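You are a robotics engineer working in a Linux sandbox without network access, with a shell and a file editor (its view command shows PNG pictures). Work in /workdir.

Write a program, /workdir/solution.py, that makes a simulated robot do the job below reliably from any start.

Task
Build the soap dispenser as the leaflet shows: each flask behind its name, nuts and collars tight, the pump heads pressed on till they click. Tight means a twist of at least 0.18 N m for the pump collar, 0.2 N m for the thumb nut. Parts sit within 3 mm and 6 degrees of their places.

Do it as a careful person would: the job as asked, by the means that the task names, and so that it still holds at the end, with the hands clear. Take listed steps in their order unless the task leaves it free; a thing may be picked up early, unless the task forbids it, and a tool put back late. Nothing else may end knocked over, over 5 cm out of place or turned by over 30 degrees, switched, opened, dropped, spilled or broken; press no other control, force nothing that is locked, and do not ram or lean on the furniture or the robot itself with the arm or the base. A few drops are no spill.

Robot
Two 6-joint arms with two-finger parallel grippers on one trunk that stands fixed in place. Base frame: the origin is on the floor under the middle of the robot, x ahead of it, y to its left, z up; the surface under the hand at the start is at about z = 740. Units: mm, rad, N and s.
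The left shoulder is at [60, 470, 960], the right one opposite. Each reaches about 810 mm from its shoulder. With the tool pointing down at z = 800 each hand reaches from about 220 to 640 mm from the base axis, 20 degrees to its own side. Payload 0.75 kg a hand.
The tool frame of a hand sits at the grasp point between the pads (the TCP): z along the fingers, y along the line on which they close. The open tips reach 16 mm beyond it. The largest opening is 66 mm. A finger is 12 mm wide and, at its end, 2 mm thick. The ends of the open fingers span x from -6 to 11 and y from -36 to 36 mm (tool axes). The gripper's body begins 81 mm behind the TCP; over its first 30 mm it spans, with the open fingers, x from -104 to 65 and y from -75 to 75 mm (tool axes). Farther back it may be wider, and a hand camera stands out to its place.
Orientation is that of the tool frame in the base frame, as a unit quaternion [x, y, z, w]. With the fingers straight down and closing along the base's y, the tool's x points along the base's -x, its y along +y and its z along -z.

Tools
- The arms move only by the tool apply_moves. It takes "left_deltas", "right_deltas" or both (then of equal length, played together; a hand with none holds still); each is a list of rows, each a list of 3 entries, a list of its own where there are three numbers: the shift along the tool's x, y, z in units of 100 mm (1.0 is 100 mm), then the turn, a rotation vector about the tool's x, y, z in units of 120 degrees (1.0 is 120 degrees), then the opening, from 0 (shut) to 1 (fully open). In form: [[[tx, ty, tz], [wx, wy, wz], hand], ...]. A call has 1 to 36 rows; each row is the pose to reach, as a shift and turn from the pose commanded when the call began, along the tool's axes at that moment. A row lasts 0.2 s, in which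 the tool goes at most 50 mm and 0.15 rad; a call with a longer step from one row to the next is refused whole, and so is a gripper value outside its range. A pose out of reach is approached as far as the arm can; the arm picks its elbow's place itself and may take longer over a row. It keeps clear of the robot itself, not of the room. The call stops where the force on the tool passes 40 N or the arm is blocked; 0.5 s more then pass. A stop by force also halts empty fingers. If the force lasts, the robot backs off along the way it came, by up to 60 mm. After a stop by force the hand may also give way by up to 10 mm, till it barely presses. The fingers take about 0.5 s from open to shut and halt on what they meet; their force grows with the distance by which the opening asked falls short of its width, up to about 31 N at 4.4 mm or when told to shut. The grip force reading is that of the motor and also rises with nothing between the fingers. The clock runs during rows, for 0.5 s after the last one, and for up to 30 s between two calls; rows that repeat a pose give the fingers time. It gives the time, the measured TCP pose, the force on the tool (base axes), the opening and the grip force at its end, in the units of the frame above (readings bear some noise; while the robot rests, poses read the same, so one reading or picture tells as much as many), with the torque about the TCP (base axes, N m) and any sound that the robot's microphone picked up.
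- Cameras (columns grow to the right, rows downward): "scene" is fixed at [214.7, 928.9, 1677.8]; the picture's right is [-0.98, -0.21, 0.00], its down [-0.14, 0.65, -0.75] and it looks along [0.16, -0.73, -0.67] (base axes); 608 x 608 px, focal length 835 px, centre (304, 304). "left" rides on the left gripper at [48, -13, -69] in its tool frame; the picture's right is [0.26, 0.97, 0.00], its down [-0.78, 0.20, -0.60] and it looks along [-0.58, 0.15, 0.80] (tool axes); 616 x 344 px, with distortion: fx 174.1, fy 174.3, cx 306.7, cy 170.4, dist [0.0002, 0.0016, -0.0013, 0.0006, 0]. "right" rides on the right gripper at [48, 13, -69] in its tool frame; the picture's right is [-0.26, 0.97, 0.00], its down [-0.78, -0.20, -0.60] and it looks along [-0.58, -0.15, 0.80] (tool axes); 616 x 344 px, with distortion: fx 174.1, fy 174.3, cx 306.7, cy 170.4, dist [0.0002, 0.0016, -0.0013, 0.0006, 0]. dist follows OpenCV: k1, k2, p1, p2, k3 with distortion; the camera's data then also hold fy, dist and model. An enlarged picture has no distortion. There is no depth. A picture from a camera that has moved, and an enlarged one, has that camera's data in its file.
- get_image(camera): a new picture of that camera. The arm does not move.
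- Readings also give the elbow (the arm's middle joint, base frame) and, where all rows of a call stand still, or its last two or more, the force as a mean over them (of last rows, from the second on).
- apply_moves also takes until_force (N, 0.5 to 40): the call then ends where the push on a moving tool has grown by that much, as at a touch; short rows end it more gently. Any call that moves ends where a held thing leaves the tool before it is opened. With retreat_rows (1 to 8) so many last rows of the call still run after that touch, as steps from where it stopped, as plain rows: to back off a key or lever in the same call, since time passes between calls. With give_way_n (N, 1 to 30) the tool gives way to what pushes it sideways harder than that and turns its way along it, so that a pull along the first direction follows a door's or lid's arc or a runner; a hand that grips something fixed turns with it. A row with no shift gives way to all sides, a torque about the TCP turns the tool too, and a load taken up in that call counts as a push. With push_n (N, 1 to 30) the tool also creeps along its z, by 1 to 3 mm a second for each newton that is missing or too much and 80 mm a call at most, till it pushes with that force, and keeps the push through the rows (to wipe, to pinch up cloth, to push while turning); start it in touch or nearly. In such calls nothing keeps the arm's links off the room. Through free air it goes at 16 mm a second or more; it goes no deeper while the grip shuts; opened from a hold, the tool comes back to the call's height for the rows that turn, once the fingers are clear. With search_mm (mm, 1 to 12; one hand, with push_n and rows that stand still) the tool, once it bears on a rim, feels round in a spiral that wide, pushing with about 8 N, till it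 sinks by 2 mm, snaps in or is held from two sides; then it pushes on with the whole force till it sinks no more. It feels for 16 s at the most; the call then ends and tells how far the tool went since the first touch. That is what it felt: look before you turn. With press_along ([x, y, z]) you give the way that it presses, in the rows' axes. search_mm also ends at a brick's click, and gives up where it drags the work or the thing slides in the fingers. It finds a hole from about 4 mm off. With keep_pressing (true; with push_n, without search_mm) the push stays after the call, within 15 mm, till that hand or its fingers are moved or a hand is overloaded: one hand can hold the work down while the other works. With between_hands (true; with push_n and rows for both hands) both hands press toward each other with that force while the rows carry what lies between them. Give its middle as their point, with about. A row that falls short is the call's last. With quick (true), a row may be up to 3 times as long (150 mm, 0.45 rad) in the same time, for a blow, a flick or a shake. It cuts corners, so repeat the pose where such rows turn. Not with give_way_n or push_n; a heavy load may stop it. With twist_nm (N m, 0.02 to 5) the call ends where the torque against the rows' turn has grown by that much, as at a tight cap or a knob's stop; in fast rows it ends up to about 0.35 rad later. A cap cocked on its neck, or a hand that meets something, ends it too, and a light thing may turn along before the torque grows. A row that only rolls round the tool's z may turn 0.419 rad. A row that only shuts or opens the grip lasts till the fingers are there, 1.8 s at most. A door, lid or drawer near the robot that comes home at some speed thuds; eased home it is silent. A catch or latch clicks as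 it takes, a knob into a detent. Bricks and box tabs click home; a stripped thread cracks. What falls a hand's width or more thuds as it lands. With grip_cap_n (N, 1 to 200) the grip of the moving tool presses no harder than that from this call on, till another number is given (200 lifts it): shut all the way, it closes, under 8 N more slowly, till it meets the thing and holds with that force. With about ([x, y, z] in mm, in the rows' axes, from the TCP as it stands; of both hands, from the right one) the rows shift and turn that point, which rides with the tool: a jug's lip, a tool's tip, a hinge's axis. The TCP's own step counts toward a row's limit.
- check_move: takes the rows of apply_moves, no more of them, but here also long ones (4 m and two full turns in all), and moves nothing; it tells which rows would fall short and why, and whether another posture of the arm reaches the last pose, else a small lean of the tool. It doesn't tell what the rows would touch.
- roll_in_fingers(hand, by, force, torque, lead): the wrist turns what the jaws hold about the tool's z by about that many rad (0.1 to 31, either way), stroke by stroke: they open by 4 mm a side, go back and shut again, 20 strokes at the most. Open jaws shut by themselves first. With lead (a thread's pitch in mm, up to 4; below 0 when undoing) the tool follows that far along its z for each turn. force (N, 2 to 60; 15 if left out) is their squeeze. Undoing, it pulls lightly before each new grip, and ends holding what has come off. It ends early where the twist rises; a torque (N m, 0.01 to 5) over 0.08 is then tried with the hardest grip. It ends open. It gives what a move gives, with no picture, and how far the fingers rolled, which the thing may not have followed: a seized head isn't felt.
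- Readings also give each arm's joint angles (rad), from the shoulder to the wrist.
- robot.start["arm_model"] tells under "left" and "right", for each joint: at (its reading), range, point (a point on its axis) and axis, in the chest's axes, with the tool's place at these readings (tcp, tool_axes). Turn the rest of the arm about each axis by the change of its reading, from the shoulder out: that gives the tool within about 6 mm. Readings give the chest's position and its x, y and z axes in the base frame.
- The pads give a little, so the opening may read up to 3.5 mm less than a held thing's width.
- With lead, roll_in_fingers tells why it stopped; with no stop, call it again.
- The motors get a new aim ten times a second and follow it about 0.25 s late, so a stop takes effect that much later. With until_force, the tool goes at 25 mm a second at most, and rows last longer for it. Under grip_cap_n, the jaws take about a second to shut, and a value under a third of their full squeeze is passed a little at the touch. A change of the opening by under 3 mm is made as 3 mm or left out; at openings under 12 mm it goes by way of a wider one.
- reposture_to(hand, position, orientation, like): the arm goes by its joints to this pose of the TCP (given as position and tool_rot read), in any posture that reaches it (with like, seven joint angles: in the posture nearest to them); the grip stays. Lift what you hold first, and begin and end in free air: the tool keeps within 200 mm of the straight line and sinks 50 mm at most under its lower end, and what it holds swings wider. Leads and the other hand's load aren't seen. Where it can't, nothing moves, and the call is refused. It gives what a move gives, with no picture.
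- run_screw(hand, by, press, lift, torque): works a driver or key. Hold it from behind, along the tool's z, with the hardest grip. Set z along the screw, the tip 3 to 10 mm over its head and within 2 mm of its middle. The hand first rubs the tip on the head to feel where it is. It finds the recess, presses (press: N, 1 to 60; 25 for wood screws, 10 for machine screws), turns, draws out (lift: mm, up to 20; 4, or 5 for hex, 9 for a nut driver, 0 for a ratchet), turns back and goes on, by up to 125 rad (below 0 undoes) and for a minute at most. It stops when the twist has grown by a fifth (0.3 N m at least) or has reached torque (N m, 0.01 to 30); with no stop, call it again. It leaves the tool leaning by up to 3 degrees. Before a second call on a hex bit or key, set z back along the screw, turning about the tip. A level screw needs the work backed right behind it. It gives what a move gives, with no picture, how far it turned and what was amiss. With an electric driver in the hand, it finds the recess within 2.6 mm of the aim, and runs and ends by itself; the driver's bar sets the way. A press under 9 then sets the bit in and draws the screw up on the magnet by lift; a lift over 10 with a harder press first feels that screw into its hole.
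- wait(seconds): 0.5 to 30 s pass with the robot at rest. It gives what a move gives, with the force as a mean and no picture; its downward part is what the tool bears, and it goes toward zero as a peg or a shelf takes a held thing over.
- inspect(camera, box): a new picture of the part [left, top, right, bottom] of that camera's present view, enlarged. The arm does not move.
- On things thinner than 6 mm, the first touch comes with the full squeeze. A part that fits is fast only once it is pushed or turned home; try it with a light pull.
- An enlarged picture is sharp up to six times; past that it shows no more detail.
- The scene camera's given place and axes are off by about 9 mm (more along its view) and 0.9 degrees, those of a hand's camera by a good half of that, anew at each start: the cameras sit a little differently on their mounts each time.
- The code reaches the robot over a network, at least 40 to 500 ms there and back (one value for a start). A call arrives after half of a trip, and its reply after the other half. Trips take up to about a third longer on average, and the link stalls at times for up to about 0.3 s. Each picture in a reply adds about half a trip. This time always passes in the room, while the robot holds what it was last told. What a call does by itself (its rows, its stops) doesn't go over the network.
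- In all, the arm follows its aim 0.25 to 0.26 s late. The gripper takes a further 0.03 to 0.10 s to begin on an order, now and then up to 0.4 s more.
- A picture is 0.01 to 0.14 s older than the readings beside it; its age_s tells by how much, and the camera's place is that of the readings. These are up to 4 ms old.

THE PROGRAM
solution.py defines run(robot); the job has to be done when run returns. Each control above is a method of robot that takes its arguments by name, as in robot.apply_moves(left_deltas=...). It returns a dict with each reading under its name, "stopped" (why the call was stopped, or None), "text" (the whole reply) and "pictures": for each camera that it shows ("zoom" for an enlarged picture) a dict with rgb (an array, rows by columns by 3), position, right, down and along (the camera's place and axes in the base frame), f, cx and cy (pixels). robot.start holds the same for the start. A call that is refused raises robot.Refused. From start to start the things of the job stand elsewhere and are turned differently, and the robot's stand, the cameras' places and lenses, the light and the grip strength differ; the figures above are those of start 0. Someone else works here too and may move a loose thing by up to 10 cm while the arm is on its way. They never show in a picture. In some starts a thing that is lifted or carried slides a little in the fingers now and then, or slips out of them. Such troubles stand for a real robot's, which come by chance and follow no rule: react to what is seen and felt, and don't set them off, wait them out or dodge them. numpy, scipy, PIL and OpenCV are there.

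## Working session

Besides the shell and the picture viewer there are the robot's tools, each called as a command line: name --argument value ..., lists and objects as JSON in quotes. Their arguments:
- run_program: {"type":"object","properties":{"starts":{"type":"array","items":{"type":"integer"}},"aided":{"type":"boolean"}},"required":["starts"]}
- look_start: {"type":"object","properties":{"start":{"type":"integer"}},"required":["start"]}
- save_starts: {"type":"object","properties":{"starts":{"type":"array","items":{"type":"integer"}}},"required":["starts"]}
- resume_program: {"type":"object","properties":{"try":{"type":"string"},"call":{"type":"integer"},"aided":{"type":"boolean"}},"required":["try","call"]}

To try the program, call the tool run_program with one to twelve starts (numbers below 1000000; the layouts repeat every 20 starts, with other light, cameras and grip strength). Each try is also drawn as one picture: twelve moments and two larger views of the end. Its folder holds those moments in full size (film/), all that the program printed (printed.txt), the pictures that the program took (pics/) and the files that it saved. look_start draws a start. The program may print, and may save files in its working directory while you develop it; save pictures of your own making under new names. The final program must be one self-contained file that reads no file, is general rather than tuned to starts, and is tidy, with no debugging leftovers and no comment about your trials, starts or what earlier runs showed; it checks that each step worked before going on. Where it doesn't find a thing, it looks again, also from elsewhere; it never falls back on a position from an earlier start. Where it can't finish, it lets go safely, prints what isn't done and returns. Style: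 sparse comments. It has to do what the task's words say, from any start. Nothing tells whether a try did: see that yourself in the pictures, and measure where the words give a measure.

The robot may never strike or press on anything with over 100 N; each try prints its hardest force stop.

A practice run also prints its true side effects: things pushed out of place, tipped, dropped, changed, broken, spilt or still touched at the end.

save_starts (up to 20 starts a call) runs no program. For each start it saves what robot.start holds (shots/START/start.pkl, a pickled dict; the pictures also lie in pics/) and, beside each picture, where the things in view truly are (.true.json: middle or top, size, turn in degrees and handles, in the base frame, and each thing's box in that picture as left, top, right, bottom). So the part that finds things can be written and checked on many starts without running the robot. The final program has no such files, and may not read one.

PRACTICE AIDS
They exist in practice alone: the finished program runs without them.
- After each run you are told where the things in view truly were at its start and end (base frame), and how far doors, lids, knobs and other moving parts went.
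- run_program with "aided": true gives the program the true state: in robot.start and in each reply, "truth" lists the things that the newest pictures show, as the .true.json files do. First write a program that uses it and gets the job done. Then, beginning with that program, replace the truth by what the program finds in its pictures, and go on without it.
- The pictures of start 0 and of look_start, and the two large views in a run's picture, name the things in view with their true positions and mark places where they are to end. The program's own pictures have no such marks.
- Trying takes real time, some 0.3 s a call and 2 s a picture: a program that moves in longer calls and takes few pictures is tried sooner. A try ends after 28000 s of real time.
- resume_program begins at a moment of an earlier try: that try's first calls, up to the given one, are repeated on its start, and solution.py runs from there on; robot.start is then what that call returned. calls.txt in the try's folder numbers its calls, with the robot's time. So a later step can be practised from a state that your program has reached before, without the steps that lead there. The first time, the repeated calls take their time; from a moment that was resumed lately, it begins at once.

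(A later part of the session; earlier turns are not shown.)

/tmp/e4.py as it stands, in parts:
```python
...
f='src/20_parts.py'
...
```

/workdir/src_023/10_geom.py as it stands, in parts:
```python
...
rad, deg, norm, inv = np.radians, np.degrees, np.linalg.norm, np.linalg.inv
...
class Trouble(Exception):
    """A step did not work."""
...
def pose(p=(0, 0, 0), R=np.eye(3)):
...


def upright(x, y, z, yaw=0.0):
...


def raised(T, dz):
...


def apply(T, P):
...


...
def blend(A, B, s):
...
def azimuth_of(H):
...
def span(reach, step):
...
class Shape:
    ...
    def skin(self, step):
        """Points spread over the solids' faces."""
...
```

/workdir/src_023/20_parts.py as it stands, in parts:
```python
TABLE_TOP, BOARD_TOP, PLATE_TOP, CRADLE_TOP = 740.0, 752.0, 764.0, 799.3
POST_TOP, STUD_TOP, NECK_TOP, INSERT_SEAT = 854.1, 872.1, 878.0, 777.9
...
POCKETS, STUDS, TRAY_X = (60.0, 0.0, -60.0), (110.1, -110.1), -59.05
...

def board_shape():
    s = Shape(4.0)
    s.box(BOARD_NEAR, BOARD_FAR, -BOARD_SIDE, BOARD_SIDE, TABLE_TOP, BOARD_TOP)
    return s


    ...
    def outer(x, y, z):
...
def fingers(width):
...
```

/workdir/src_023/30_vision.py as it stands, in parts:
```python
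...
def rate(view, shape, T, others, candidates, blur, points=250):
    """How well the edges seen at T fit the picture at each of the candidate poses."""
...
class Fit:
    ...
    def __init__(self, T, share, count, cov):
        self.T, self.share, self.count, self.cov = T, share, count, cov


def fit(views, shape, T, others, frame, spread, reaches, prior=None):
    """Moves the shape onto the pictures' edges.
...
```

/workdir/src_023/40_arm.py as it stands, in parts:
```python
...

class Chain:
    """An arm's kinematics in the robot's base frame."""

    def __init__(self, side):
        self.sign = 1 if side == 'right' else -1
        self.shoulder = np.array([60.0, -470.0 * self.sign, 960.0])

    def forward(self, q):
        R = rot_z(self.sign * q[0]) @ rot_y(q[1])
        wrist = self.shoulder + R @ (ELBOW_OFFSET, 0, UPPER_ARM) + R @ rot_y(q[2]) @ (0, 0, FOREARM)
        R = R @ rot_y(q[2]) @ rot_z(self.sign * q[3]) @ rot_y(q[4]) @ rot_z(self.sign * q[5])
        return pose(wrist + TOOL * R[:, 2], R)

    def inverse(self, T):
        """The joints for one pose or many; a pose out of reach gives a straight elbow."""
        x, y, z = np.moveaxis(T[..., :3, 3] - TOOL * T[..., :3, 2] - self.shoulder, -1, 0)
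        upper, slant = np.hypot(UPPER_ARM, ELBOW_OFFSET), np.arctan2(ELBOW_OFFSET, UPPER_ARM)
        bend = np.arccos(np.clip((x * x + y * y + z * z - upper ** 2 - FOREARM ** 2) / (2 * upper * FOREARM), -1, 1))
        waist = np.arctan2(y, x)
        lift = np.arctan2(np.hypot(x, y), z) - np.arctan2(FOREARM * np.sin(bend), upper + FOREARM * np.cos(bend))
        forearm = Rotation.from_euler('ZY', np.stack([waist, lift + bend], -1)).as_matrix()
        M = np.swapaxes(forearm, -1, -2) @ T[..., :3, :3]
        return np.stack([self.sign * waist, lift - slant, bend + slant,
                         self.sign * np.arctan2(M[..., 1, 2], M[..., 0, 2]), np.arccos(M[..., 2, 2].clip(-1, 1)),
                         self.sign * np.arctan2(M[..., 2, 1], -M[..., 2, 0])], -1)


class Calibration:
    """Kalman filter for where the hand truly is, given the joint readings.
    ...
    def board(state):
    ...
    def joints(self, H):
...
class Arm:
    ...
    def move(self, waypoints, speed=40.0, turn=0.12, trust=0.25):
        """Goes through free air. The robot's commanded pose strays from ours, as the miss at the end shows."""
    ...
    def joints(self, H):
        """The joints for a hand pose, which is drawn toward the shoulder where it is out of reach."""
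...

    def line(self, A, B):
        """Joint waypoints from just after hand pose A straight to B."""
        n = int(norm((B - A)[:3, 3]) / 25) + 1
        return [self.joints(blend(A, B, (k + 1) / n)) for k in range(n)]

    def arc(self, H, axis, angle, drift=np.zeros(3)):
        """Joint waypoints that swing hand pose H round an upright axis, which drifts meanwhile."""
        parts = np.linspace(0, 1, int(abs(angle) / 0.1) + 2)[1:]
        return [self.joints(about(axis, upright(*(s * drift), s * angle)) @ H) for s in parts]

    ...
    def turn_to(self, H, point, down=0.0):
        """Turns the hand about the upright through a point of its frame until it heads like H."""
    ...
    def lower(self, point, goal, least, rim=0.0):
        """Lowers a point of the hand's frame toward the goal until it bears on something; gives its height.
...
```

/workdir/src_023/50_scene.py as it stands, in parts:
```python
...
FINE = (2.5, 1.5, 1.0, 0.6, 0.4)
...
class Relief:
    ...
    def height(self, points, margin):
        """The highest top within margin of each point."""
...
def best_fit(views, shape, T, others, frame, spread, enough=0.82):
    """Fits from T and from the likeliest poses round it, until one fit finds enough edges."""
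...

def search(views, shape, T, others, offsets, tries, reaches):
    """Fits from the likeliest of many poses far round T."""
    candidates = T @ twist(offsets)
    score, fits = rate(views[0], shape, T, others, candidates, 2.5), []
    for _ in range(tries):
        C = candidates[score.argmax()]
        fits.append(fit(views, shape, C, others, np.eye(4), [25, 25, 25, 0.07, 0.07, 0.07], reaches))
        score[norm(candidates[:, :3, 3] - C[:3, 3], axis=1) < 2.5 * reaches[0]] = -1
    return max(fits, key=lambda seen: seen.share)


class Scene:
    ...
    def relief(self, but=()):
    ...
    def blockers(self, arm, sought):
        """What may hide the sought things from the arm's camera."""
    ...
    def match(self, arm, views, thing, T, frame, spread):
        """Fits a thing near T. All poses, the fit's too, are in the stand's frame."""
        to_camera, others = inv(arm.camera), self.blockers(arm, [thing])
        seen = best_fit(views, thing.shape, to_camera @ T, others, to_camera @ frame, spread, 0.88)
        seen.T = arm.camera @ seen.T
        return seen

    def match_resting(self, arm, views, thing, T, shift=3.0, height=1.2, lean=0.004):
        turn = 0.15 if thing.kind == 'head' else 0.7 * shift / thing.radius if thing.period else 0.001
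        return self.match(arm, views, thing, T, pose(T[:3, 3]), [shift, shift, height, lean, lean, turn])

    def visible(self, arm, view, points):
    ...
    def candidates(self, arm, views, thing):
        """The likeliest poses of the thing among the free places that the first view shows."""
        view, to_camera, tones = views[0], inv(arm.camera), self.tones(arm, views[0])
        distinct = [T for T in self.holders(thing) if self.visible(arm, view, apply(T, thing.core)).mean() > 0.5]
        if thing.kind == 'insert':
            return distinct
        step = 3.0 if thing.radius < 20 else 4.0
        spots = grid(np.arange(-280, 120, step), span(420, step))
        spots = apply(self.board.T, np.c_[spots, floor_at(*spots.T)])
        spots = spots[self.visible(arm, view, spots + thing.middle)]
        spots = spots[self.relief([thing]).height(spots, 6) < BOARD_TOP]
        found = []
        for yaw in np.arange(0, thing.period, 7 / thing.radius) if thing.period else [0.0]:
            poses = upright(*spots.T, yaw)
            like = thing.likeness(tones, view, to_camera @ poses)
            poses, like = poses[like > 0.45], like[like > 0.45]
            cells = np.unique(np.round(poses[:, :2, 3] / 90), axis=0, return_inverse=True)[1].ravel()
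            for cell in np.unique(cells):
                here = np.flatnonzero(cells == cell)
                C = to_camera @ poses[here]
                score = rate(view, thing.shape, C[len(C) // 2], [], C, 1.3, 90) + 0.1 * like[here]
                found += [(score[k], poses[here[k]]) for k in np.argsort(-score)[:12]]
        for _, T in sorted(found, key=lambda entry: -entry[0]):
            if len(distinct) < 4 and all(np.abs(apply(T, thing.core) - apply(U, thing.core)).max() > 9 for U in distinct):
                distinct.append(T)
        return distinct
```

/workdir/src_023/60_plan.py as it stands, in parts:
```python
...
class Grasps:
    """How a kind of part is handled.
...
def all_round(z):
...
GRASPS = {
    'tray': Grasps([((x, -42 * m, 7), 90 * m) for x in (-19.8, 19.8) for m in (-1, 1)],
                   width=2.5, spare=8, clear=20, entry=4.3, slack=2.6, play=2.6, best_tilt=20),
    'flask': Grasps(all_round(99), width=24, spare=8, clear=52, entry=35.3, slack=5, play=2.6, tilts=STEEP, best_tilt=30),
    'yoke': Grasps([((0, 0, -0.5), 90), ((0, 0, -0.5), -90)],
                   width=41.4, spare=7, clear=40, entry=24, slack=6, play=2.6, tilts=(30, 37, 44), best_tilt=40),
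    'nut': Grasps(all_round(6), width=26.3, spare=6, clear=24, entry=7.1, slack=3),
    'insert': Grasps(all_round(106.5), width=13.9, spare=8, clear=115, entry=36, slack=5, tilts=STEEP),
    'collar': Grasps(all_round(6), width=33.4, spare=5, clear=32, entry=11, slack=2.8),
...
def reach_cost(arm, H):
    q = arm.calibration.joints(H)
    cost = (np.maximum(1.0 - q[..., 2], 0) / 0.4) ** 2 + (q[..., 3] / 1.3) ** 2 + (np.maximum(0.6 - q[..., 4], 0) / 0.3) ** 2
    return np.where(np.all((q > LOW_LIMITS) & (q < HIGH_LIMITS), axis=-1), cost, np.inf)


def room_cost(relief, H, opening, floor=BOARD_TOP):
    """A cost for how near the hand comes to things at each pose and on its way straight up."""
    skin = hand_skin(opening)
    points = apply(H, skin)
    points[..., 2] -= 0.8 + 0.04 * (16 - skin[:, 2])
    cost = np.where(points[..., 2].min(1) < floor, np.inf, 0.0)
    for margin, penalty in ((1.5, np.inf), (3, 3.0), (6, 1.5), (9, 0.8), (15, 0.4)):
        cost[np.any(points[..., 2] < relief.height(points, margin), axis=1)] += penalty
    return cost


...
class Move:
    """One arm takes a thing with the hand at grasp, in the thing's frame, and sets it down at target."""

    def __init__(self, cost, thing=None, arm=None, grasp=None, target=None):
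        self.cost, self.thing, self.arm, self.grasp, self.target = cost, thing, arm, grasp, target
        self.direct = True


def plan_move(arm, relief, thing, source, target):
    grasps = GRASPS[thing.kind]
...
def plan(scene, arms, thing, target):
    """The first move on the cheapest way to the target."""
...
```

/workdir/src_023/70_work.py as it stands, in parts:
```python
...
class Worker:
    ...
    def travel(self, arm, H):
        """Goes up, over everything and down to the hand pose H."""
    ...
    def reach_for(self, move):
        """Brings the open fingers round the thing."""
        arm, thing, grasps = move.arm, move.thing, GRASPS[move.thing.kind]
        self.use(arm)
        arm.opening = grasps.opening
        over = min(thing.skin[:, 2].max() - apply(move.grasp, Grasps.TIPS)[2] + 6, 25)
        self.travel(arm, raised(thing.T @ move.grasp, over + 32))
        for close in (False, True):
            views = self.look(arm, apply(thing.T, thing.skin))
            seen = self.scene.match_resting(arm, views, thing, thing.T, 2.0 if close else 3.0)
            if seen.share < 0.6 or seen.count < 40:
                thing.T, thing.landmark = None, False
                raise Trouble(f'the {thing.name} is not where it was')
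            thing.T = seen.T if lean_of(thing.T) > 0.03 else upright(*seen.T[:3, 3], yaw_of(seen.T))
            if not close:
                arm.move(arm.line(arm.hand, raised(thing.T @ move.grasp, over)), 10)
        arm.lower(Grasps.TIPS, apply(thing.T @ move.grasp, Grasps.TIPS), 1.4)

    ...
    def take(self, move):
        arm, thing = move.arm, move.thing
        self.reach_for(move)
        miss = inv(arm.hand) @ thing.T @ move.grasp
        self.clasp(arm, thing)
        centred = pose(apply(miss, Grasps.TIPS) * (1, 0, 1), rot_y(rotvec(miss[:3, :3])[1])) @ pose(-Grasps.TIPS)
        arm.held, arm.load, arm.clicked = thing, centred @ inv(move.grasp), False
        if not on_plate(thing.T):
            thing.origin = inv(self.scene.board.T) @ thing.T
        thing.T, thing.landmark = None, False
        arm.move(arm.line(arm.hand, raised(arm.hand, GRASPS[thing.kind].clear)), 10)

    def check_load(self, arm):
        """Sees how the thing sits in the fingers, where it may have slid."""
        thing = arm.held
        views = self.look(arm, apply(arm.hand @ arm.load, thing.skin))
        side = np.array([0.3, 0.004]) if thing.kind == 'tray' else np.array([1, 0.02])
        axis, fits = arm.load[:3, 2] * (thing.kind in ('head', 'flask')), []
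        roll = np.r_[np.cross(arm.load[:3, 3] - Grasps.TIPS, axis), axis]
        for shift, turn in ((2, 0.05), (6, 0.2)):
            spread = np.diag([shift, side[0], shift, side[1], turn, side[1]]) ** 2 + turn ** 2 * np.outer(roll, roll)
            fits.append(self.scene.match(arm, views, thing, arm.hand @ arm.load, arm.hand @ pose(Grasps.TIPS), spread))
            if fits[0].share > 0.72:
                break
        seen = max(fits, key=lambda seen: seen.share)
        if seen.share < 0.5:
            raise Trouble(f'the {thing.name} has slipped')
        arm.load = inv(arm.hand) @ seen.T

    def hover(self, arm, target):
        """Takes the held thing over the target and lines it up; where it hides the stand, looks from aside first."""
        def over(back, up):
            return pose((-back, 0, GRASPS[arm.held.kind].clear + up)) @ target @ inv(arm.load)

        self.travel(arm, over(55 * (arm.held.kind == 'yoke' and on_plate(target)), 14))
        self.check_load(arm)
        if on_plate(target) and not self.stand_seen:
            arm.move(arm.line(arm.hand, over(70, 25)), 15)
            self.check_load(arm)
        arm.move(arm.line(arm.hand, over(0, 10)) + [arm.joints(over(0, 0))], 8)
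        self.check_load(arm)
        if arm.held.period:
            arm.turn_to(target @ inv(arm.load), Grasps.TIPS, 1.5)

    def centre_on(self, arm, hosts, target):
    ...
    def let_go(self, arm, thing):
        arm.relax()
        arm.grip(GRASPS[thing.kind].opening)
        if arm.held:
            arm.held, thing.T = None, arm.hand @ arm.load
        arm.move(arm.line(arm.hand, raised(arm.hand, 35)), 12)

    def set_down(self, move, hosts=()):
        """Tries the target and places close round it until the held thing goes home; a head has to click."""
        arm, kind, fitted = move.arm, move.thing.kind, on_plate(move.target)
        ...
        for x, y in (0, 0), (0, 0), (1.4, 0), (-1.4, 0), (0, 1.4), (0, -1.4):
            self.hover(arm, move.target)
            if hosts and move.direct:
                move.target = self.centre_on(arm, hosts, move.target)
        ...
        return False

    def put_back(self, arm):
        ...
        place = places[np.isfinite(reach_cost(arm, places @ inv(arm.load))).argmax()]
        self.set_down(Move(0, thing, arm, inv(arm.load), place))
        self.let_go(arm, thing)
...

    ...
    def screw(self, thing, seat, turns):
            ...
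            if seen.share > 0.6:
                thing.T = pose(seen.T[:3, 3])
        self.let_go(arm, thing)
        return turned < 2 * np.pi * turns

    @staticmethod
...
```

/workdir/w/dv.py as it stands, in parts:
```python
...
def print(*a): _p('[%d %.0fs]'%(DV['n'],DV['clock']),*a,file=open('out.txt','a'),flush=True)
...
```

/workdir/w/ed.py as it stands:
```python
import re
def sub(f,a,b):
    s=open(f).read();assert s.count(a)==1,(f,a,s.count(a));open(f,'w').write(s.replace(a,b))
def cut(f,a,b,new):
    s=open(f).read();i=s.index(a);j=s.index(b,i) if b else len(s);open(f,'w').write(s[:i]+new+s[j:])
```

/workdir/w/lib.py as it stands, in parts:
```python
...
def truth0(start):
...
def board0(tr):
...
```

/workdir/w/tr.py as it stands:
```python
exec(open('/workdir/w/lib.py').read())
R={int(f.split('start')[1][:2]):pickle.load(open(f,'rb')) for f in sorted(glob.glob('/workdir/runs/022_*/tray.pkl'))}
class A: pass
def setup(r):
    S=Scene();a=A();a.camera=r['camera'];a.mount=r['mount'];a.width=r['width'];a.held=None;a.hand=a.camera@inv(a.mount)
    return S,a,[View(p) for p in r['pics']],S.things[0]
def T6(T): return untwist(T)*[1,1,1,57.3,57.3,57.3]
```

```bash
cd /workdir && python3 - <<'E'
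exec(open('w/ed.py').read())
W='src/70_work.py';S='src/50_scene.py';J='src/80_job.py';P='src/60_plan.py';A='src/40_arm.py';Q='src/20_parts.py'
# length search
sub(S,'''        seen = best_fit(views, thing.shape, to_camera @ T, others, to_camera @ frame, spread, 0.88)
''','''        seen = best_fit(views, thing.shape, to_camera @ T, others, to_camera @ frame, spread, 0.88)
        if thing.radius > 50 and seen.share < 0.9:
            # A long thing's sides fit even where it lies well off along them.
            slid = seen.T @ upright(0, span(45, 1), 0)
            C = slid[sum(rate(view, thing.shape, seen.T, others, slid, 1.3) for view in views).argmax()]
            other = fit(views, thing.shape, C, others, to_camera @ frame, spread, FINE)
            seen = other if other.share > seen.share + 0.05 else seen
''')
# rack
sub(Q,'''def board_shape():''','''def under_rack(points, reach=0.0):
    """Which points lie between the rack's legs, well below its bar and at most reach in front of it."""
    x, y, z = np.moveaxis(points, -1, 0)
    return (x > 17 - reach) & (np.abs(y + 245.3) < 55 + reach) & (z < 821)


def board_shape():''')
sub(S,"        spots = spots[self.relief([thing]).height(spots, 6) < BOARD_TOP]\n","        spots = spots[(self.relief([thing]).height(spots, 6) < BOARD_TOP) | under_rack(spots, 12)]\n")
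sub(A,'''class Chain:''','''def way_out(H):
    """The shift that a hand at the rack has to make before it can rise."""
    tips = H[..., :3, 3] + 16 * H[..., :3, 2]
    return np.multiply.outer(-(tips[..., 0] + 15) * under_rack(tips, 32), (1, 0, 0))


class Chain:''')
cut(A,"    def line(self, A, B):","    def arc(self",'''    def line(self, *poses):
        """Joint waypoints from just after the first hand pose straight through the others."""
        counts = [int(norm((B - A)[:3, 3]) / 25) + 1 for A, B in zip(poses, poses[1:])]
        return [self.joints(blend(A, B, (k + 1) / n)) for A, B, n in zip(poses, poses[1:], counts) for k in range(n)]

    def lift(self, height):
        low = raised(self.hand, 14)
        out = pose(way_out(low)) @ low
        self.move(self.line(self.hand, low, out, raised(out, height - 14)), 11)

''')
sub(P,'''    points[..., 2] -= 0.8 + 0.04 * (16 - skin[:, 2])
''','''    points += under_rack(points, 16)[..., None] * way_out(H)[:, None]
    points[..., 2] -= 0.8 + 0.04 * (16 - skin[:, 2])
''')
sub(P,'''    cost = (np.maximum(1.0 - q[..., 2], 0) / 0.4) ** 2 + (q[..., 3] / 1.3) ** 2 + (np.maximum(0.6 - q[..., 4], 0) / 0.3) ** 2
''','''    waist, shoulder, elbow, forearm, wrist, _ = np.moveaxis(q, -1, 0)
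    across_trunk = (waist + 0.5 * shoulder - 1.66) / 0.08
    cost = sum(np.maximum(x, 0) ** 2 for x in (across_trunk, (1.0 - elbow) / 0.4, abs(forearm) / 1.3, (0.6 - wrist) / 0.3))
''')
sub(W,'''        self.travel(arm, raised(thing.T @ move.grasp, over + 32))
''','''        aside = pose(way_out(thing.T @ move.grasp))
        self.travel(arm, aside @ raised(thing.T @ move.grasp, over + 32))
''')
sub(W,"if seen.share < 0.6 or seen.count < 40:","if seen.share < 0.62 or seen.count < 40:")
sub(W,'''                arm.move(arm.line(arm.hand, raised(thing.T @ move.grasp, over)), 10)
''','''                above = raised(thing.T @ move.grasp, over)
                arm.move(arm.line(arm.hand, aside @ above, above), 10)
''')
sub(W,'''            thing.origin = inv(self.scene.board.T) @ thing.T
''','''            thing.origin = inv(self.scene.board.T) @ pose(way_out(arm.hand)) @ thing.T
''')
sub(W,"        arm.move(arm.line(arm.hand, raised(arm.hand, GRASPS[thing.kind].clear)), 10)\n","        arm.lift(GRASPS[thing.kind].clear)\n")
s=open(W).read();print(s.count("arm.move(arm.line(arm.hand, raised(arm.hand, 35)), 12)"))
open(W,'w').write(s.replace("arm.move(arm.line(arm.hand, raised(arm.hand, 35)), 12)","arm.lift(35)"))
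# blind put back
sub(W,'''"""Sees how the thing sits in the fingers, where it may have slid."""''','''"""Sees how the thing sits in the fingers, where it may have slid; tells whether it was found there."""''')
sub(W,'''        if seen.share < 0.5:
            raise Trouble(f'the {thing.name} has slipped')
        arm.load = inv(arm.hand) @ seen.T
''','''        if seen.share > 0.56:
            arm.load = inv(arm.hand) @ seen.T
        return seen.share > 0.56
''')
sub(W,'''        arm.move(arm.line(arm.hand, over(0, 10)) + [arm.joints(over(0, 0))], 8)
        self.check_load(arm)
        if arm.held.period:
            arm.turn_to(target @ inv(arm.load), Grasps.TIPS, 1.5)
''','''        arm.move(arm.line(arm.hand, over(0, 10), over(0, 0)), 8)
        seen = self.check_load(arm)
        if arm.held.period:
            arm.turn_to(target @ inv(arm.load), Grasps.TIPS, 1.5)
        return seen
''')
sub(W,'''"""Takes the held thing over the target and lines it up; where it hides the stand, looks from aside first."""''',
'''"""Lines the held thing up over the target; tells whether it was seen in the fingers.

        Where it hides the stand, the hand looks from aside first.
        """''')
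sub(W,'''            self.hover(arm, move.target)
''','''            if not self.hover(arm, move.target) and move.direct:
                return False
''')
sub(P,'''    """One arm takes a thing with the hand at grasp, in the thing's frame, and sets it down at target."""

    def __init__(self, cost, thing=None, arm=None, grasp=None, target=None):
        self.cost, self.thing, self.arm, self.grasp, self.target = cost, thing, arm, grasp, target
        self.direct = True
''','''    """One arm takes a thing with the hand at grasp, in the thing's frame, and sets it down at target.

    That is its final place if the move is direct.
    """

    def __init__(self, cost, thing=None, arm=None, grasp=None, target=None, direct=True):
        self.cost, self.thing, self.arm, self.grasp, self.target, self.direct = cost, thing, arm, grasp, target, direct
''')
sub(W,"Move(0, thing, arm, inv(arm.load), place))","Move(0, thing, arm, inv(arm.load), place, direct=False))")
# screw: back down to height
sub(W,'''                thing.T = pose(seen.T[:3, 3])
        self.let_go(arm, thing)
''','''                thing.T = pose(seen.T[:3, 3])
            arm.lower(Grasps.TIPS, apply(thing.T @ move.grasp, Grasps.TIPS), 2.0)
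        self.let_go(arm, thing)
''')
sub(P,"all_round(106.5)","all_round(107.5)")
E
cat > /tmp/t4.py <<'E'
exec(open('/workdir/w/tr.py').read())
for s,recs in R.items():
    for k,r in enumerate(recs):
        S,a,V,t=setup(r);o=[]
        base=S.match(a,V,t,r['T'],r['frame'],r['spread'])
        for d in(-35,-20,-10,10,20,35):
            seen=S.match(a,V,t,r['T']@pose((0,d,0)),r['frame'],r['spread']);o.append('%5.1f(%.2f)'%((inv(base.T)@seen.T)[1,3],seen.share))
        print(s,r['n'],'H' if r['held'] else ' ','%.2f %5.1f |'%(base.share,(inv(r['T'])@base.T)[1,3]),*o)
E
python3 /tmp/t4.py
```

```text
2
52 32   0.91   0.1 |   0.0(0.92)   0.0(0.92)  -7.7(0.88)   0.2(0.92)  -0.2(0.94)  -0.2(0.93)
52 38   0.80  -0.3 | -35.5(0.75)  -2.3(0.85)  -5.2(0.76)  -1.0(0.83)  -0.9(0.83)  -0.9(0.83)
52 41   0.81  -1.9 |  -0.6(0.82)   5.0(0.85)  -4.2(0.77)  -0.0(0.81)   5.0(0.85)   5.0(0.85)
52 49 H 0.84  -2.6 | -32.4(0.74) -15.2(0.72)   0.0(0.85)   0.0(0.85)  -0.1(0.80)  -0.1(0.79)
52 52 H 0.77  -0.3 | -34.7(0.68) -19.7(0.67)  -7.4(0.71)   0.0(0.79)  -0.1(0.72)  -0.1(0.73)
52 74   0.78  -1.1 |  -0.9(0.73)   1.0(0.78)  -1.2(0.78)   0.0(0.78)  -4.7(0.78)  -0.9(0.78)
52 77   0.90  -1.5 |  -0.8(0.94)  -4.2(0.91)  -0.8(0.94)  -0.8(0.94)  -1.8(0.89)  -0.8(0.93)
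52 80   0.92  -2.5 |  -0.6(0.80)   0.3(0.78)  -8.9(0.84)   7.9(0.88)  -0.3(0.86)  -0.3(0.77)
55 32   0.94   0.7 |   0.1(0.94)  -4.7(0.89)  -4.8(0.90)   6.8(0.91)   0.1(0.94)   0.1(0.94)
55 38   0.83  -2.2 |   0.1(0.84)   0.0(0.82)  -1.2(0.80)  -1.1(0.75)  -9.1(0.71)  -8.9(0.71)
55 41   0.84  -1.2 |   2.4(0.83)   2.4(0.82)  -2.9(0.83)   4.6(0.80)  -1.5(0.84)  -1.5(0.84)
55 50 H 0.80   1.3 |   0.3(0.73)   0.3(0.82)   0.2(0.71)   0.3(0.74)  18.4(0.52)  33.8(0.54)
55 53 H 0.91  -0.7 |   0.7(0.74)  -0.0(0.93)  -5.5(0.77)   9.5(0.78)  20.3(0.60)  35.3(0.64)
55 74   0.72  -0.7 |  -6.3(0.59) -16.3(0.55)  -4.9(0.67)   0.1(0.71)  -4.8(0.68)  20.3(0.64)
55 77   0.88  -0.5 |   0.4(0.80)   0.3(0.81)   0.4(0.79)   0.3(0.80)   0.3(0.80)   0.3(0.80)
55 80   0.90  -0.5 |  -0.0(0.91)  -0.0(0.91)  -0.1(0.91)  -0.1(0.91)  -0.0(0.91)  -0.0(0.91)
57 32   0.80   0.8 |  -0.8(0.89)  -0.1(0.85)  -9.2(0.69)  -0.9(0.88)  -0.1(0.85)  -0.1(0.85)
57 38   0.91   0.9 |   0.0(0.91)   0.0(0.92)  -8.4(0.85)   0.1(0.91)   0.1(0.92)   1.4(0.87)
57 41   0.85   0.4 | -31.9(0.83)   0.5(0.84)  -7.2(0.84)   0.5(0.85)  -0.6(0.84)   0.5(0.85)
57 49 H 0.89   0.9 |   0.0(0.89)   0.6(0.85)  -6.4(0.76)   6.4(0.77)  -0.2(0.77)  34.0(0.63)
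57 52 H 0.86   0.6 |  -0.0(0.86)  -0.0(0.87)  -6.8(0.84)   7.7(0.85)  -0.0(0.87)  34.3(0.62)
57 75   0.81   0.3 |   1.3(0.76)   0.3(0.74)   1.3(0.79)   6.5(0.72)   0.1(0.74)   6.9(0.75)
57 78   0.92   0.3 |   0.9(0.88)   0.9(0.88)   0.9(0.88)   0.9(0.88)   0.9(0.87)   0.9(0.88)
57 81   0.78   0.6 |   0.5(0.88)   0.5(0.88)  -7.7(0.86)   0.4(0.97)  -0.0(0.77)  -0.0(0.77)
63 32   0.94  -6.1 |   0.6(0.75)   0.5(0.96)   0.5(0.96)  11.3(0.80)   0.6(0.92)   0.7(0.77)
63 38   0.92  -1.4 |  -0.8(0.87)  -0.8(0.87)  -0.8(0.87)   7.6(0.80)  -0.8(0.87)   0.9(0.86)
63 41   0.86  -0.3 |   0.0(0.87)   0.0(0.86)   0.0(0.87)   0.0(0.86)   0.0(0.85)  -0.0(0.85)
63 50 H 0.85  -0.9 | -34.0(0.60) -18.7(0.55)  -4.8(0.77)  -0.2(0.79)  -0.0(0.84)  -0.0(0.85)
63 53 H 0.89   0.3 | -34.7(0.60) -10.2(0.73)  -0.4(0.83)   0.0(0.89)  -0.4(0.83)  -0.4(0.83)
63 71   0.83  -0.2 |  -1.7(0.78)  -0.6(0.85)  -6.4(0.84)  -1.7(0.83)  -1.5(0.87)  -1.9(0.75)
63 74   0.94  -0.9 |  -0.6(0.91)  -0.6(0.90)  -0.6(0.91)  -0.7(0.90)  -0.6(0.90)  -0.6(0.90)
63 77   0.93  -1.1 |   0.5(0.84)   0.5(0.84)  -0.0(0.89)   8.6(0.84)   0.5(0.74)  -0.4(0.76)
```

```bash
cd /workdir && cat > /tmp/t5.py <<'E'
exec(open('/workdir/w/tr.py').read())
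import time
for s,recs in R.items():
    for k,r in enumerate(recs):
        if r['n']>60 and k!=6: continue
        S,a,V,t=setup(r);o=[]
        base=S.match(a,V,t,r['T'],r['frame'],r['spread']);T=inv(a.camera)@base.T;oth=S.blockers(a,[t]);t0=time.time()
        F=[fit(V,t.shape,C,oth,C,[.01,1,.01,1e-4,1e-4,1e-4],FINE[2:]) for C in T@upright(0,span(45,2),0)]
        y=np.array([(inv(T)@f.T)[1,3] for f in F]);sh=np.array([f.share for f in F]);med=np.median(sh)
        for _ in range(4):
            i=sh.argmax();o.append('%5.1f(%.2f/%d)'%(y[i],sh[i],F[i].count));sh[abs(y-y[i])<1.2]=0
        print(s,r['n'],'H' if r['held'] else ' ','%.2f med %.2f|'%(base.share,med),*o,'%.1fs'%(time.time()-t0))
E
python3 /tmp/t5.py
```

```text
52 32   0.91 med 0.79|  -0.1(0.95/482)  -7.8(0.89/450)   7.0(0.85/433)   8.7(0.84/427) 0.3s
52 38   0.80 med 0.75|  -2.4(0.82/309)  -5.8(0.81/312) -20.9(0.80/274)  -0.0(0.80/297) 0.3s
52 41   0.81 med 0.70|  -0.0(0.81/242)  -4.3(0.76/230) -25.0(0.74/191) -42.0(0.73/177) 0.3s
52 49 H 0.84 med 0.71|   4.2(0.85/121)  -0.0(0.84/142) -10.1(0.79/139) -20.0(0.76/117) 0.2s
52 52 H 0.77 med 0.62|  -0.0(0.77/131)   4.2(0.70/98) -28.0(0.68/106) -22.0(0.68/104) 0.2s
52 77   0.90 med 0.83|  -2.0(0.92/354)  -5.0(0.91/353)  -0.0(0.91/351)  -8.1(0.88/341) 0.3s
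55 32   0.94 med 0.82|   0.0(0.94/429)  -1.8(0.91/419)   6.9(0.91/400)   2.1(0.90/404) 0.3s
55 38   0.83 med 0.68|  -0.0(0.82/313)   1.3(0.78/300)   3.4(0.78/302)  -3.3(0.76/271) 0.3s
55 41   0.84 med 0.66|  -0.0(0.84/282)  -1.4(0.84/276)   4.6(0.81/294)   2.4(0.79/281) 0.3s
55 50 H 0.80 med 0.48|   0.0(0.78/116)  -5.4(0.63/83)   3.8(0.62/110)  -2.3(0.56/80) 0.2s
55 53 H 0.91 med 0.59|  -0.0(0.91/135)  -4.4(0.77/106)  -2.4(0.72/104)   4.6(0.72/128) 0.2s
55 77   0.88 med 0.73|   0.0(0.91/449)   1.9(0.83/414)   5.7(0.83/414)   4.5(0.82/407) 0.4s
57 32   0.80 med 0.65|  -0.0(0.79/402)  -2.9(0.75/379)  -5.2(0.73/369)   5.3(0.71/362) 0.3s
57 38   0.91 med 0.76|  -0.8(0.92/337)   1.3(0.89/330)  -5.8(0.86/308)  -4.5(0.85/307) 0.3s
57 41   0.85 med 0.73|  -0.0(0.84/287) -29.8(0.82/219)   2.0(0.81/282)  -4.6(0.79/265) 0.3s
57 49 H 0.89 med 0.60|   0.0(0.89/144)   5.7(0.84/149)   2.7(0.83/139)  -3.7(0.81/122) 0.3s
57 52 H 0.86 med 0.61|   0.0(0.86/140)  -5.8(0.83/121)   5.6(0.82/144)  -7.8(0.80/114) 0.3s
57 78   0.92 med 0.78|  -0.0(0.92/403)   5.8(0.85/373)   4.1(0.83/363)  12.9(0.83/351) 0.3s
63 32   0.94 med 0.76|  -0.0(0.94/390)   2.0(0.93/385)   8.9(0.87/346)  10.5(0.87/343) 0.3s
63 38   0.92 med 0.68|   0.0(0.92/356)  -2.2(0.84/332)  -4.1(0.79/312)   3.8(0.77/293) 0.3s
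63 41   0.86 med 0.63|   0.0(0.85/290)  -2.0(0.77/281)   5.4(0.76/252)  -4.6(0.76/278) 0.3s
63 50 H 0.85 med 0.53|  -0.0(0.85/147)   4.1(0.70/99)   6.3(0.69/95)  -3.8(0.68/125) 0.2s
63 53 H 0.89 med 0.57|  -0.0(0.89/153)  -4.4(0.74/136)   4.2(0.74/106)   6.3(0.72/99) 0.2s
63 74   0.94 med 0.80|  -0.1(0.95/436)   1.1(0.89/408)  -3.9(0.88/407)  -5.5(0.85/396) 0.4s
```

```bash
cd /workdir && python3 - <<'E'
exec(open('w/ed.py').read())
S='src/50_scene.py'
cut(S,"        if thing.radius > 50 and seen.share < 0.9:","        seen.T = arm.camera @ seen.T",'''        if thing.radius > 50:
            # A long thing's sides also fit where it lies well off along them.
            slid = max((fit(views, thing.shape, C, others, C, [0.01, 1, 0.01, 1e-4, 1e-4, 1e-4], FINE[2:])
                        for C in seen.T @ upright(0, span(45, 2), 0)), key=lambda option: option.merit)
            if slid.merit > 1.1 * seen.merit:
                seen = fit(views, thing.shape, slid.T, others, to_camera @ frame, spread, FINE[2:])
''')
sub('src/30_vision.py',"        self.T, self.share, self.count, self.cov = T, share, count, cov\n","        self.T, self.share, self.count, self.cov, self.merit = T, share, count, cov, share ** 3 * count\n")
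E
python3 /tmp/t4.py | awk '$2<60 || $2==77'
```

```text
52 32   0.94  -0.1 |  -0.0(0.94)  -0.0(0.94)  -0.0(0.94)   0.0(0.93)  -0.0(0.94)  -0.0(0.92)
52 38   0.83  -2.7 |   0.9(0.83)   1.5(0.83)  -2.8(0.79)   4.4(0.76)   1.5(0.83)   1.5(0.83)
52 41   0.81  -1.9 |  -0.6(0.82)  -1.0(0.86)  -4.2(0.77)  -0.0(0.81)  -4.0(0.80)  -1.0(0.86)
52 49 H 0.84  -2.6 |   0.0(0.85)   0.8(0.88)   4.3(0.86)   0.7(0.88)  -5.5(0.76)   0.6(0.78)
52 52 H 0.77  -0.3 |   3.3(0.77)   0.0(0.79)  -7.4(0.71)   3.3(0.77)  -7.4(0.70)  -0.1(0.73)
52 77   0.90  -1.5 |  -0.9(0.95)  -0.2(0.93)  -0.9(0.97)  -0.9(0.96)  -0.9(0.95)  -0.9(0.95)
55 32   0.94   0.7 |   0.1(0.94)   0.1(0.94)   0.1(0.94)   0.1(0.94)   0.1(0.94)   0.1(0.94)
55 38   0.83  -2.2 |  -3.5(0.77)   1.2(0.79)  -1.2(0.80)   0.3(0.76)   0.3(0.76)   0.3(0.76)
55 41   0.84  -1.2 |  -1.5(0.84)  -0.0(0.86)  -2.9(0.83)  -0.0(0.86)  -0.0(0.85)  -0.0(0.86)
55 50 H 0.80   1.3 |   0.3(0.74)  -0.8(0.72)   4.8(0.64)   0.6(0.73)   0.6(0.72)  -0.1(0.75)
55 53 H 0.91  -0.7 |   0.7(0.68)  -0.0(0.93)  -0.0(0.93)   9.5(0.78)  -0.0(0.93)   9.5(0.81)
55 77   0.92  -0.5 |   0.0(0.90)   0.2(0.89)   0.2(0.89)  -0.2(0.89)  -0.0(0.92)  -0.0(0.92)
57 32   0.80   0.8 |  -2.8(0.88)  -2.8(0.88)   0.6(0.80)  -2.5(0.91)  -2.5(0.81)  -2.5(0.82)
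57 38   0.91   0.9 |  -0.8(0.93)  -0.8(0.93)  -8.4(0.85)   1.4(0.85)   1.5(0.86)   1.4(0.86)
57 41   0.85   0.4 |   2.0(0.85)   1.9(0.89)   0.9(0.86)   0.0(0.85)  -5.7(0.88)   0.5(0.86)
57 49 H 0.89   0.9 |   0.3(0.86)   7.1(0.77)  -6.4(0.76)   6.4(0.77)   0.6(0.86)   6.1(0.80)
57 52 H 0.86   0.6 |   6.6(0.75)   7.6(0.84)  -0.8(0.86)   7.7(0.85)  -0.8(0.86)  -0.0(0.87)
63 32   0.89  -3.9 |  -2.3(0.84)  -2.3(0.85)  -1.6(0.76)   9.1(0.80)  -1.6(0.75)  -1.6(0.74)
63 38   0.92  -1.4 |  -0.0(0.91)  -0.0(0.91)  -0.0(0.91)   0.9(0.86)  -0.0(0.91)  -1.4(0.84)
63 41   0.86  -0.3 |   0.0(0.88)  -2.0(0.81)  -2.0(0.79)   0.0(0.86)   0.0(0.85)   2.9(0.81)
63 50 H 0.85  -0.9 |   0.0(0.85)  -0.4(0.86)  -0.4(0.85)  -0.2(0.80)  -0.6(0.73)  -4.5(0.78)
63 53 H 0.89   0.3 |  -0.6(0.79)  -0.0(0.88) -10.2(0.74)  -0.0(0.88)   0.9(0.80)  -0.4(0.82)
63 77   0.93  -1.1 |   0.0(0.83)  -0.5(0.85)  -0.1(0.92)  -0.5(0.85)  -0.4(0.76)  -0.4(0.76)
```

```bash
cd /workdir && python3 - <<'E'
exec(open('w/ed.py').read())
S='src/50_scene.py'
cut(S,"        to_camera, others = inv(arm.camera), self.blockers(arm, [thing])","        seen.T = arm.camera @ seen.T",'''        to_camera, others = inv(arm.camera), self.blockers(arm, [thing])
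        method = fit_lengthwise if thing.radius > 50 else best_fit
        seen = method(views, thing.shape, to_camera @ T, others, to_camera @ frame, spread, 0.88)
''')
sub(S,"def search(views,",'''def fit_lengthwise(views, shape, T, others, frame, spread, enough):
    """Fits a long thing, whose sides also fit where it lies well off along them."""
    best = best_fit(views, shape, T, others, frame, spread, enough)
    slid = [fit(views, shape, C, others, C, [0.01, 1, 0.01, 1e-4, 1e-4, 1e-4], FINE[2:])
            for C in best.T @ upright(0, span(45, 2), 0)]
    tried = [(inv(T) @ best.T)[1, 3]]
    for option in sorted(slid, key=lambda seen: -seen.merit):
        y = (inv(T) @ option.T)[1, 3]
        if len(tried) < 4 and np.abs(y - tried).min() > 2.5:
            tried.append(y)
            other = best_fit(views, shape, T @ pose((0, y, 0)), others, frame, spread, enough)
            best = other if other.merit > 1.1 * best.merit else best
    return best


def search(views,''')
E
time python3 /tmp/t4.py | awk '$2<60 || $2==77'
```

```text
52 32   0.91   0.1 |  -0.0(0.91)  -0.0(0.91)  -0.0(0.91)   0.0(0.91)  -0.0(0.91)  -0.0(0.91)
52 38   0.83  -1.2 |   0.0(0.83)   0.0(0.83)   0.0(0.83)  -1.4(0.85)   0.0(0.83)   0.0(0.83)
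52 41   0.81  -1.9 |  -0.0(0.81)   0.1(0.84)  -0.0(0.82)  -0.0(0.81)  -0.3(0.83)   0.1(0.84)
52 49 H 0.84  -2.6 |  -0.0(0.84)  -0.0(0.86)  -0.0(0.85)  -0.0(0.84)  -0.0(0.84)  -0.0(0.84)
52 52 H 0.77  -0.3 |  -0.1(0.74)   0.0(0.81)   0.0(0.81)  -0.1(0.74)  -0.0(0.77)  -0.0(0.77)
52 77   0.90  -1.5 |  -1.0(0.98)  -1.0(0.98)  -1.0(0.98)  -1.0(0.98)  -1.0(0.98)  -1.0(0.98)
55 32   0.94   0.7 |   0.0(0.94)   0.0(0.94)   0.0(0.94)   0.0(0.94)   0.0(0.94)   0.0(0.94)
55 38   0.83  -2.2 |  -0.0(0.82)  -0.0(0.83)   0.0(0.83)   0.0(0.82)  -0.0(0.82)   0.0(0.83)
55 41   0.84  -1.2 |  -0.0(0.85)  -0.0(0.84)   3.2(0.83)  -0.0(0.84)  -0.0(0.84)  -0.0(0.84)
55 50 H 0.80   1.3 |   0.0(0.80)   0.0(0.79)   0.0(0.80)   0.0(0.81)   0.0(0.80)   0.0(0.80)
55 53 H 0.91  -0.7 |  -0.0(0.92)  -0.0(0.91)  -0.0(0.91)   0.0(0.91)  -0.0(0.92)   0.0(0.91)
55 77   0.88  -0.5 |  -0.1(0.89)  -0.0(0.88)   0.0(0.88)  -0.6(0.86)  -0.0(0.88)   0.2(0.84)
57 32   0.85   0.7 |  -0.0(0.85)   0.0(0.85)   0.1(0.91)   0.0(0.85)   0.0(0.85)   0.0(0.85)
57 38   0.91   0.9 |  -0.0(0.91)   0.0(0.91)  -0.8(0.92)   0.1(0.92)  -0.8(0.93)  -0.8(0.93)
57 41   0.91   2.4 |  -0.0(0.93)  -0.0(0.93)  -2.0(0.86)  -1.7(0.87)  -7.5(0.88)   0.0(0.93)
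57 49 H 0.89   0.9 |   0.0(0.89)   0.0(0.90)   0.0(0.89)   0.0(0.89)   0.0(0.89)   0.0(0.89)
57 52 H 0.85   8.3 |  -7.7(0.86)  -0.0(0.85)  -0.0(0.85)   0.0(0.85)  -0.0(0.85)  -0.0(0.85)
63 32   0.89  -3.9 |  -1.6(0.91)  -1.6(0.91)   0.0(0.89)  -1.6(0.91)  -1.6(0.91)  -1.6(0.91)
63 38   0.92  -1.4 |  -0.0(0.92)   0.0(0.92)   4.1(0.91)  -0.0(0.92)  -0.0(0.92)  -0.0(0.92)
63 41   0.86  -0.3 |   0.0(0.86)  -0.0(0.86)  -0.0(0.86)  -0.0(0.86)  -0.0(0.86)   0.0(0.85)
63 50 H 0.85  -0.9 |  -0.0(0.85)  -0.4(0.86)  -0.4(0.86)  -0.4(0.86)  -0.4(0.86)  -0.0(0.85)
63 53 H 0.89   0.3 |  -0.0(0.89)   0.0(0.89)   0.0(0.89)   0.0(0.89)   0.0(0.89)   0.0(0.89)
63 77   0.93  -1.1 |  -0.0(0.93)  -0.1(0.89)  -0.0(0.87)  -0.0(0.90)  -0.0(0.89)  -0.0(0.90)
real	2m23.976s
user	2m23.924s
sys	0m0.240s
```

```bash
cd /workdir && python3 - <<'E'
exec(open('w/ed.py').read())
S='src/50_scene.py'
sub(S,"            best = other if other.merit > 1.1 * best.merit else best\n","            if other.merit > 1.1 * best.merit and other.share > best.share + 0.025:\n                best = other\n")
E
sed -i 's/for d in(-35,-20,-10,10,20,35)/for d in(-25,-9,9,25)/; s/        S,a,V,t=setup(r);o=\[\]/        if r["n"]>60: continue\n        S,a,V,t=setup(r);o=[]/' /tmp/t4.py; python3 /tmp/t4.py
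cat > /tmp/t6.py <<'E'
# planner for a collar at the rack
exec(open('/workdir/w/lib.py').read())
class A: pass
for lay in (0,1,4,8,12):
    B=board0(truth0(lay));S=Scene();arms=[]
    for sd in('left','right'):
        a=A();a.side=sd;a.calibration=Calibration(Chain(sd),B);arms.append(a)
    K=lambda k:[t for t in S.things if t.kind==k]
    K('tray')[0].T=upright(TRAY_X,0,764);K('yoke')[0].T=upright(0,0,854)
    for k,y in enumerate(POCKETS):
        K('flask')[k].T=upright(0,y,764);K('insert')[k].T=upright(0,y,INSERT_SEAT);K('head')[k].T=upright(-122,-180-63*k,752);K('collar')[k].T=upright(-49,-180-63*k,752)
    c=K('collar')[1]
    for y in(-190,-215,-245,-290):
        o=[]
        for x in(-10,0,14,25,35,45):
            c.T=upright(x,y,752);m=plan(S,arms,c,upright(0,0,872.9))
            o.append('    -           ' if not np.isfinite(m.cost) else '%s %4.1f %d t%2.0f a%3.0f'%(m.arm.side[0],m.cost,m.direct,deg(np.arccos(-m.grasp[2,2])),deg(azimuth_of(c.T@m.grasp))))
        print(lay,y,' | '.join(o))
E
python3 /tmp/t6.py
```

```text
52 32   0.91   0.1 |  -0.0(0.91)  -0.0(0.91)   0.0(0.91)  -0.0(0.91)
52 38   0.83  -1.2 |   0.0(0.83)  -2.7(0.78)  -1.4(0.85)   0.0(0.83)
52 41   0.81  -1.9 |   0.1(0.84)  -3.0(0.76)   0.1(0.83)  -0.0(0.82)
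52 49 H 0.84  -2.6 |  -0.0(0.85)  -0.0(0.84)  -0.0(0.85)  -0.0(0.84)
52 52 H 0.77  -0.3 |  -0.1(0.74)  -0.1(0.74)   0.0(0.81)  -0.0(0.77)
55 32   0.94   0.7 |   0.0(0.94)   0.0(0.94)   0.0(0.94)   0.0(0.94)
55 38   0.83  -2.2 |  -0.0(0.83)   0.0(0.83)  -0.0(0.83)  -0.0(0.83)
55 41   0.84  -1.2 |  -0.0(0.84)  -2.9(0.83)  -0.0(0.84)  -0.0(0.85)
55 50 H 0.80   1.3 |   0.0(0.79)   0.0(0.80)   0.0(0.79)   0.0(0.81)
55 53 H 0.91  -0.7 |  -0.0(0.91)  -0.0(0.91)   0.0(0.91)   9.5(0.79)
57 32   0.85   0.7 |   0.0(0.85)   0.1(0.86)   0.0(0.85)   0.0(0.85)
57 38   0.91   0.9 |   0.0(0.91)   0.0(0.91)   0.1(0.92)   0.0(0.91)
57 41   0.91   2.4 |   0.0(0.92)  -2.0(0.86)  -2.0(0.86)  -2.0(0.86)
57 49 H 0.89   0.9 |   0.0(0.89)  -0.1(0.88)   0.0(0.90)   0.0(0.89)
57 52 H 0.86   0.6 |   7.7(0.85)   0.0(0.86)   7.7(0.85)   0.0(0.86)
63 32   0.89  -3.9 |  -1.6(0.91)  -0.1(0.89)  -1.6(0.91)  -1.6(0.91)
63 38   0.92  -1.4 |  -0.0(0.92)   4.1(0.91)  -0.0(0.92)  -0.0(0.92)
63 41   0.86  -0.3 |  -0.0(0.86)  -0.0(0.86)  -0.0(0.86)  -0.0(0.86)
63 50 H 0.85  -0.9 |  -0.0(0.85)  -0.0(0.85)  -0.0(0.85)  -0.0(0.85)
63 53 H 0.89   0.3 |  -0.0(0.89)  -0.0(0.89)   0.0(0.89)   0.0(0.89)
0 -190 r  1.6 1 t30 a -0 | r  1.7 1 t37 a -0 | r  7.1 1 t44 a 20 |     -            |     -            |     -           
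0 -215 r  1.6 1 t30 a-10 | r  1.5 1 t37 a-10 | r  3.8 1 t37 a-10 |     -            |     -            |     -           
0 -245 r  1.2 1 t30 a-10 | r  1.5 1 t37 a-20 | r  2.2 1 t37 a -0 | r  2.9 1 t44 a -0 | r  5.2 1 t44 a -0 |     -           
0 -290 r  2.5 1 t30 a -0 | r  1.9 1 t30 a-10 | r  4.3 1 t37 a-10 |     -            |     -            |     -           
1 -190 r  3.7 0 t30 a -0 | r  3.7 0 t30 a 10 | r  7.7 0 t44 a 20 |     -            |     -            |     -           
1 -215 r  3.8 0 t30 a-10 | r  3.7 0 t30 a 10 | r  6.1 0 t37 a-10 |     -            |     -            |     -           
1 -245 r  3.4 0 t30 a -0 | r  3.8 0 t30 a -0 | r  3.9 0 t37 a -0 | r  4.6 0 t44 a -0 | r  6.9 0 t44 a -0 |     -           
1 -290 r  3.9 0 t20 a 10 | r  3.8 0 t30 a-10 | r  6.3 0 t37 a-10 |     -            |     -            |     -           
4 -190 r  2.2 1 t37 a -0 | r  2.2 1 t37 a -0 |     -            |     -            |     -            |     -           
4 -215 r  2.0 1 t37 a-10 | r  2.0 1 t37 a-10 | r  4.2 1 t37 a-10 |     -            |     -            |     -           
4 -245 r  1.8 1 t37 a-10 | r  1.9 1 t37 a-20 | r  2.5 1 t44 a-10 | r  3.3 1 t44 a -0 | r  5.6 1 t44 a -0 |     -           
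4 -290 r  3.2 1 t30 a -0 | r  2.6 1 t37 a-10 | r  4.8 1 t37 a-10 |     -            |     -            |     -           
8 -190 r  3.7 0 t30 a -0 | r  3.6 0 t30 a 10 | r  8.1 0 t44 a 20 |     -            |     -            |     -           
8 -215 r  3.7 0 t30 a-10 | r  3.7 0 t30 a 10 | r  6.2 0 t37 a-10 |     -            |     -            |     -           
8 -245 r  3.3 0 t30 a -0 | r  3.7 0 t30 a -0 | r  4.0 0 t37 a -0 | r  4.8 0 t44 a -0 | r  7.1 0 t44 a -0 |     -           
8 -290 r  3.8 0 t20 a 10 | r  3.8 0 t30 a-10 | r  6.3 0 t37 a-10 |     -            |     -            |     -           
12 -190 r  1.7 1 t30 a -0 | r  2.2 1 t30 a 10 | r  8.0 1 t44 a 20 |     -            |     -            |     -           
12 -215 r  1.3 1 t20 a-10 | r  1.4 1 t20 a -0 | r  4.2 1 t37 a-10 |     -            |     -            |     -           
12 -245 r  1.2 1 t20 a -0 | r  1.5 1 t20 a -0 | r  2.9 1 t44 a-10 | r  3.7 1 t44 a -0 | r  6.0 1 t44 a -0 |     -           
12 -290 r  1.6 1 t20 a-10 | r  1.8 1 t20 a -0 | r  5.0 1 t37 a-10 |     -            |     -            |     -           
```

```bash
cd /workdir && for f in runs/018_*/out.txt runs/02[13]_*/out.txt; do awk -v f=$f '/reach_for .* cost/{ if (w) {print f, last, "->", $3,$(NF-2),$(NF-1); w=0}; last=$3" "$(NF-2)" "$(NF-1)} /not where it was/{w=1}' $f; done | cut -c6-110; grep -A12 "not where it was" runs/021_start56/out.txt | cut -c1-120 | head -30
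```

```text
018_start41/out.txt reach_for -225.1 -195.0 -> reach_for -200.2 -142.0
018_start42/out.txt reach_for -207.8 -200.9 -> reach_for -150.3 -122.5
018_start45/out.txt reach_for 34.9 -300.4 -> reach_for -49.3 -242.4
021_start55/out.txt reach_for -213.7 228.8 -> reach_for -138.4 247.0
021_start56/out.txt reach_for -53.2 -259.5 -> reach_for -50.1 -306.2
021_start59/out.txt reach_for -206.1 -200.3 -> reach_for -204.6 -127.8
021_start60/out.txt reach_for -120.7 -242.5 -> reach_for -153.4 -199.2
023_start65/out.txt reach_for -125.0 -241.8 -> reach_for -38.0 -285.7
023_start68/out.txt reach_for -37.0 -255.4 -> reach_for -51.1 -306.7
023_start72/out.txt reach_for -205.8 -198.3 -> reach_for -202.7 -197.8
023_start74/out.txt reach_for -122.2 -224.3 -> reach_for -175.8 -232.8
[878 1158s] Trying again: the collar is not where it was
[878 1158s] back_off 
[880 1161s] survey right (-60, -280, 770)
[883 1165s]   sight right True B 0.84/356 -0.6 -0.0 0.3 | -0.0 0.1 -0.1 
[883 1165s]   sight right True S 0.82/227 0.5 -0.0 -0.1 | -0.0 -0.0 0.2 | slid -0.9 0.8 0.1
[884 1165s]   match collar 0.00/0 0.0 0.0 0.0 -0.0 0.0 -0.0 @ 72.8 106.0 752.0
[885 1165s]   match collar 0.00/0 0.0 0.0 0.0 -0.0 0.0 -0.0 @ 84.7 127.0 740.0
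[886 1165s]   match collar 0.00/0 0.0 -0.0 -0.0 -0.0 0.0 -0.0 @ 63.6 166.0 752.0
[887 1165s]   match collar 0.00/0 -0.0 0.0 0.0 -0.0 0.0 -0.0 @ 87.7 136.0 740.0
[887 1165s] reach_for collar right cost 1.5 direct True tilt 37 az -60 at -50.1 -306.2 752.0
[890 1172s]   sight right True B 0.88/101 0.2 0.5 -0.2 | 0.0 0.1 0.2 
[890 1172s]   sight right False S 0.00/0 0.0 0.0 0.0 | -0.0 -0.0 0.0 | slid -0.9 0.8 0.1
[890 1172s]   match collar 0.95/268 -0.2 -0.3 0.3 -0.1 -0.0 0.0 @ -50.1 -306.2 752.0
```

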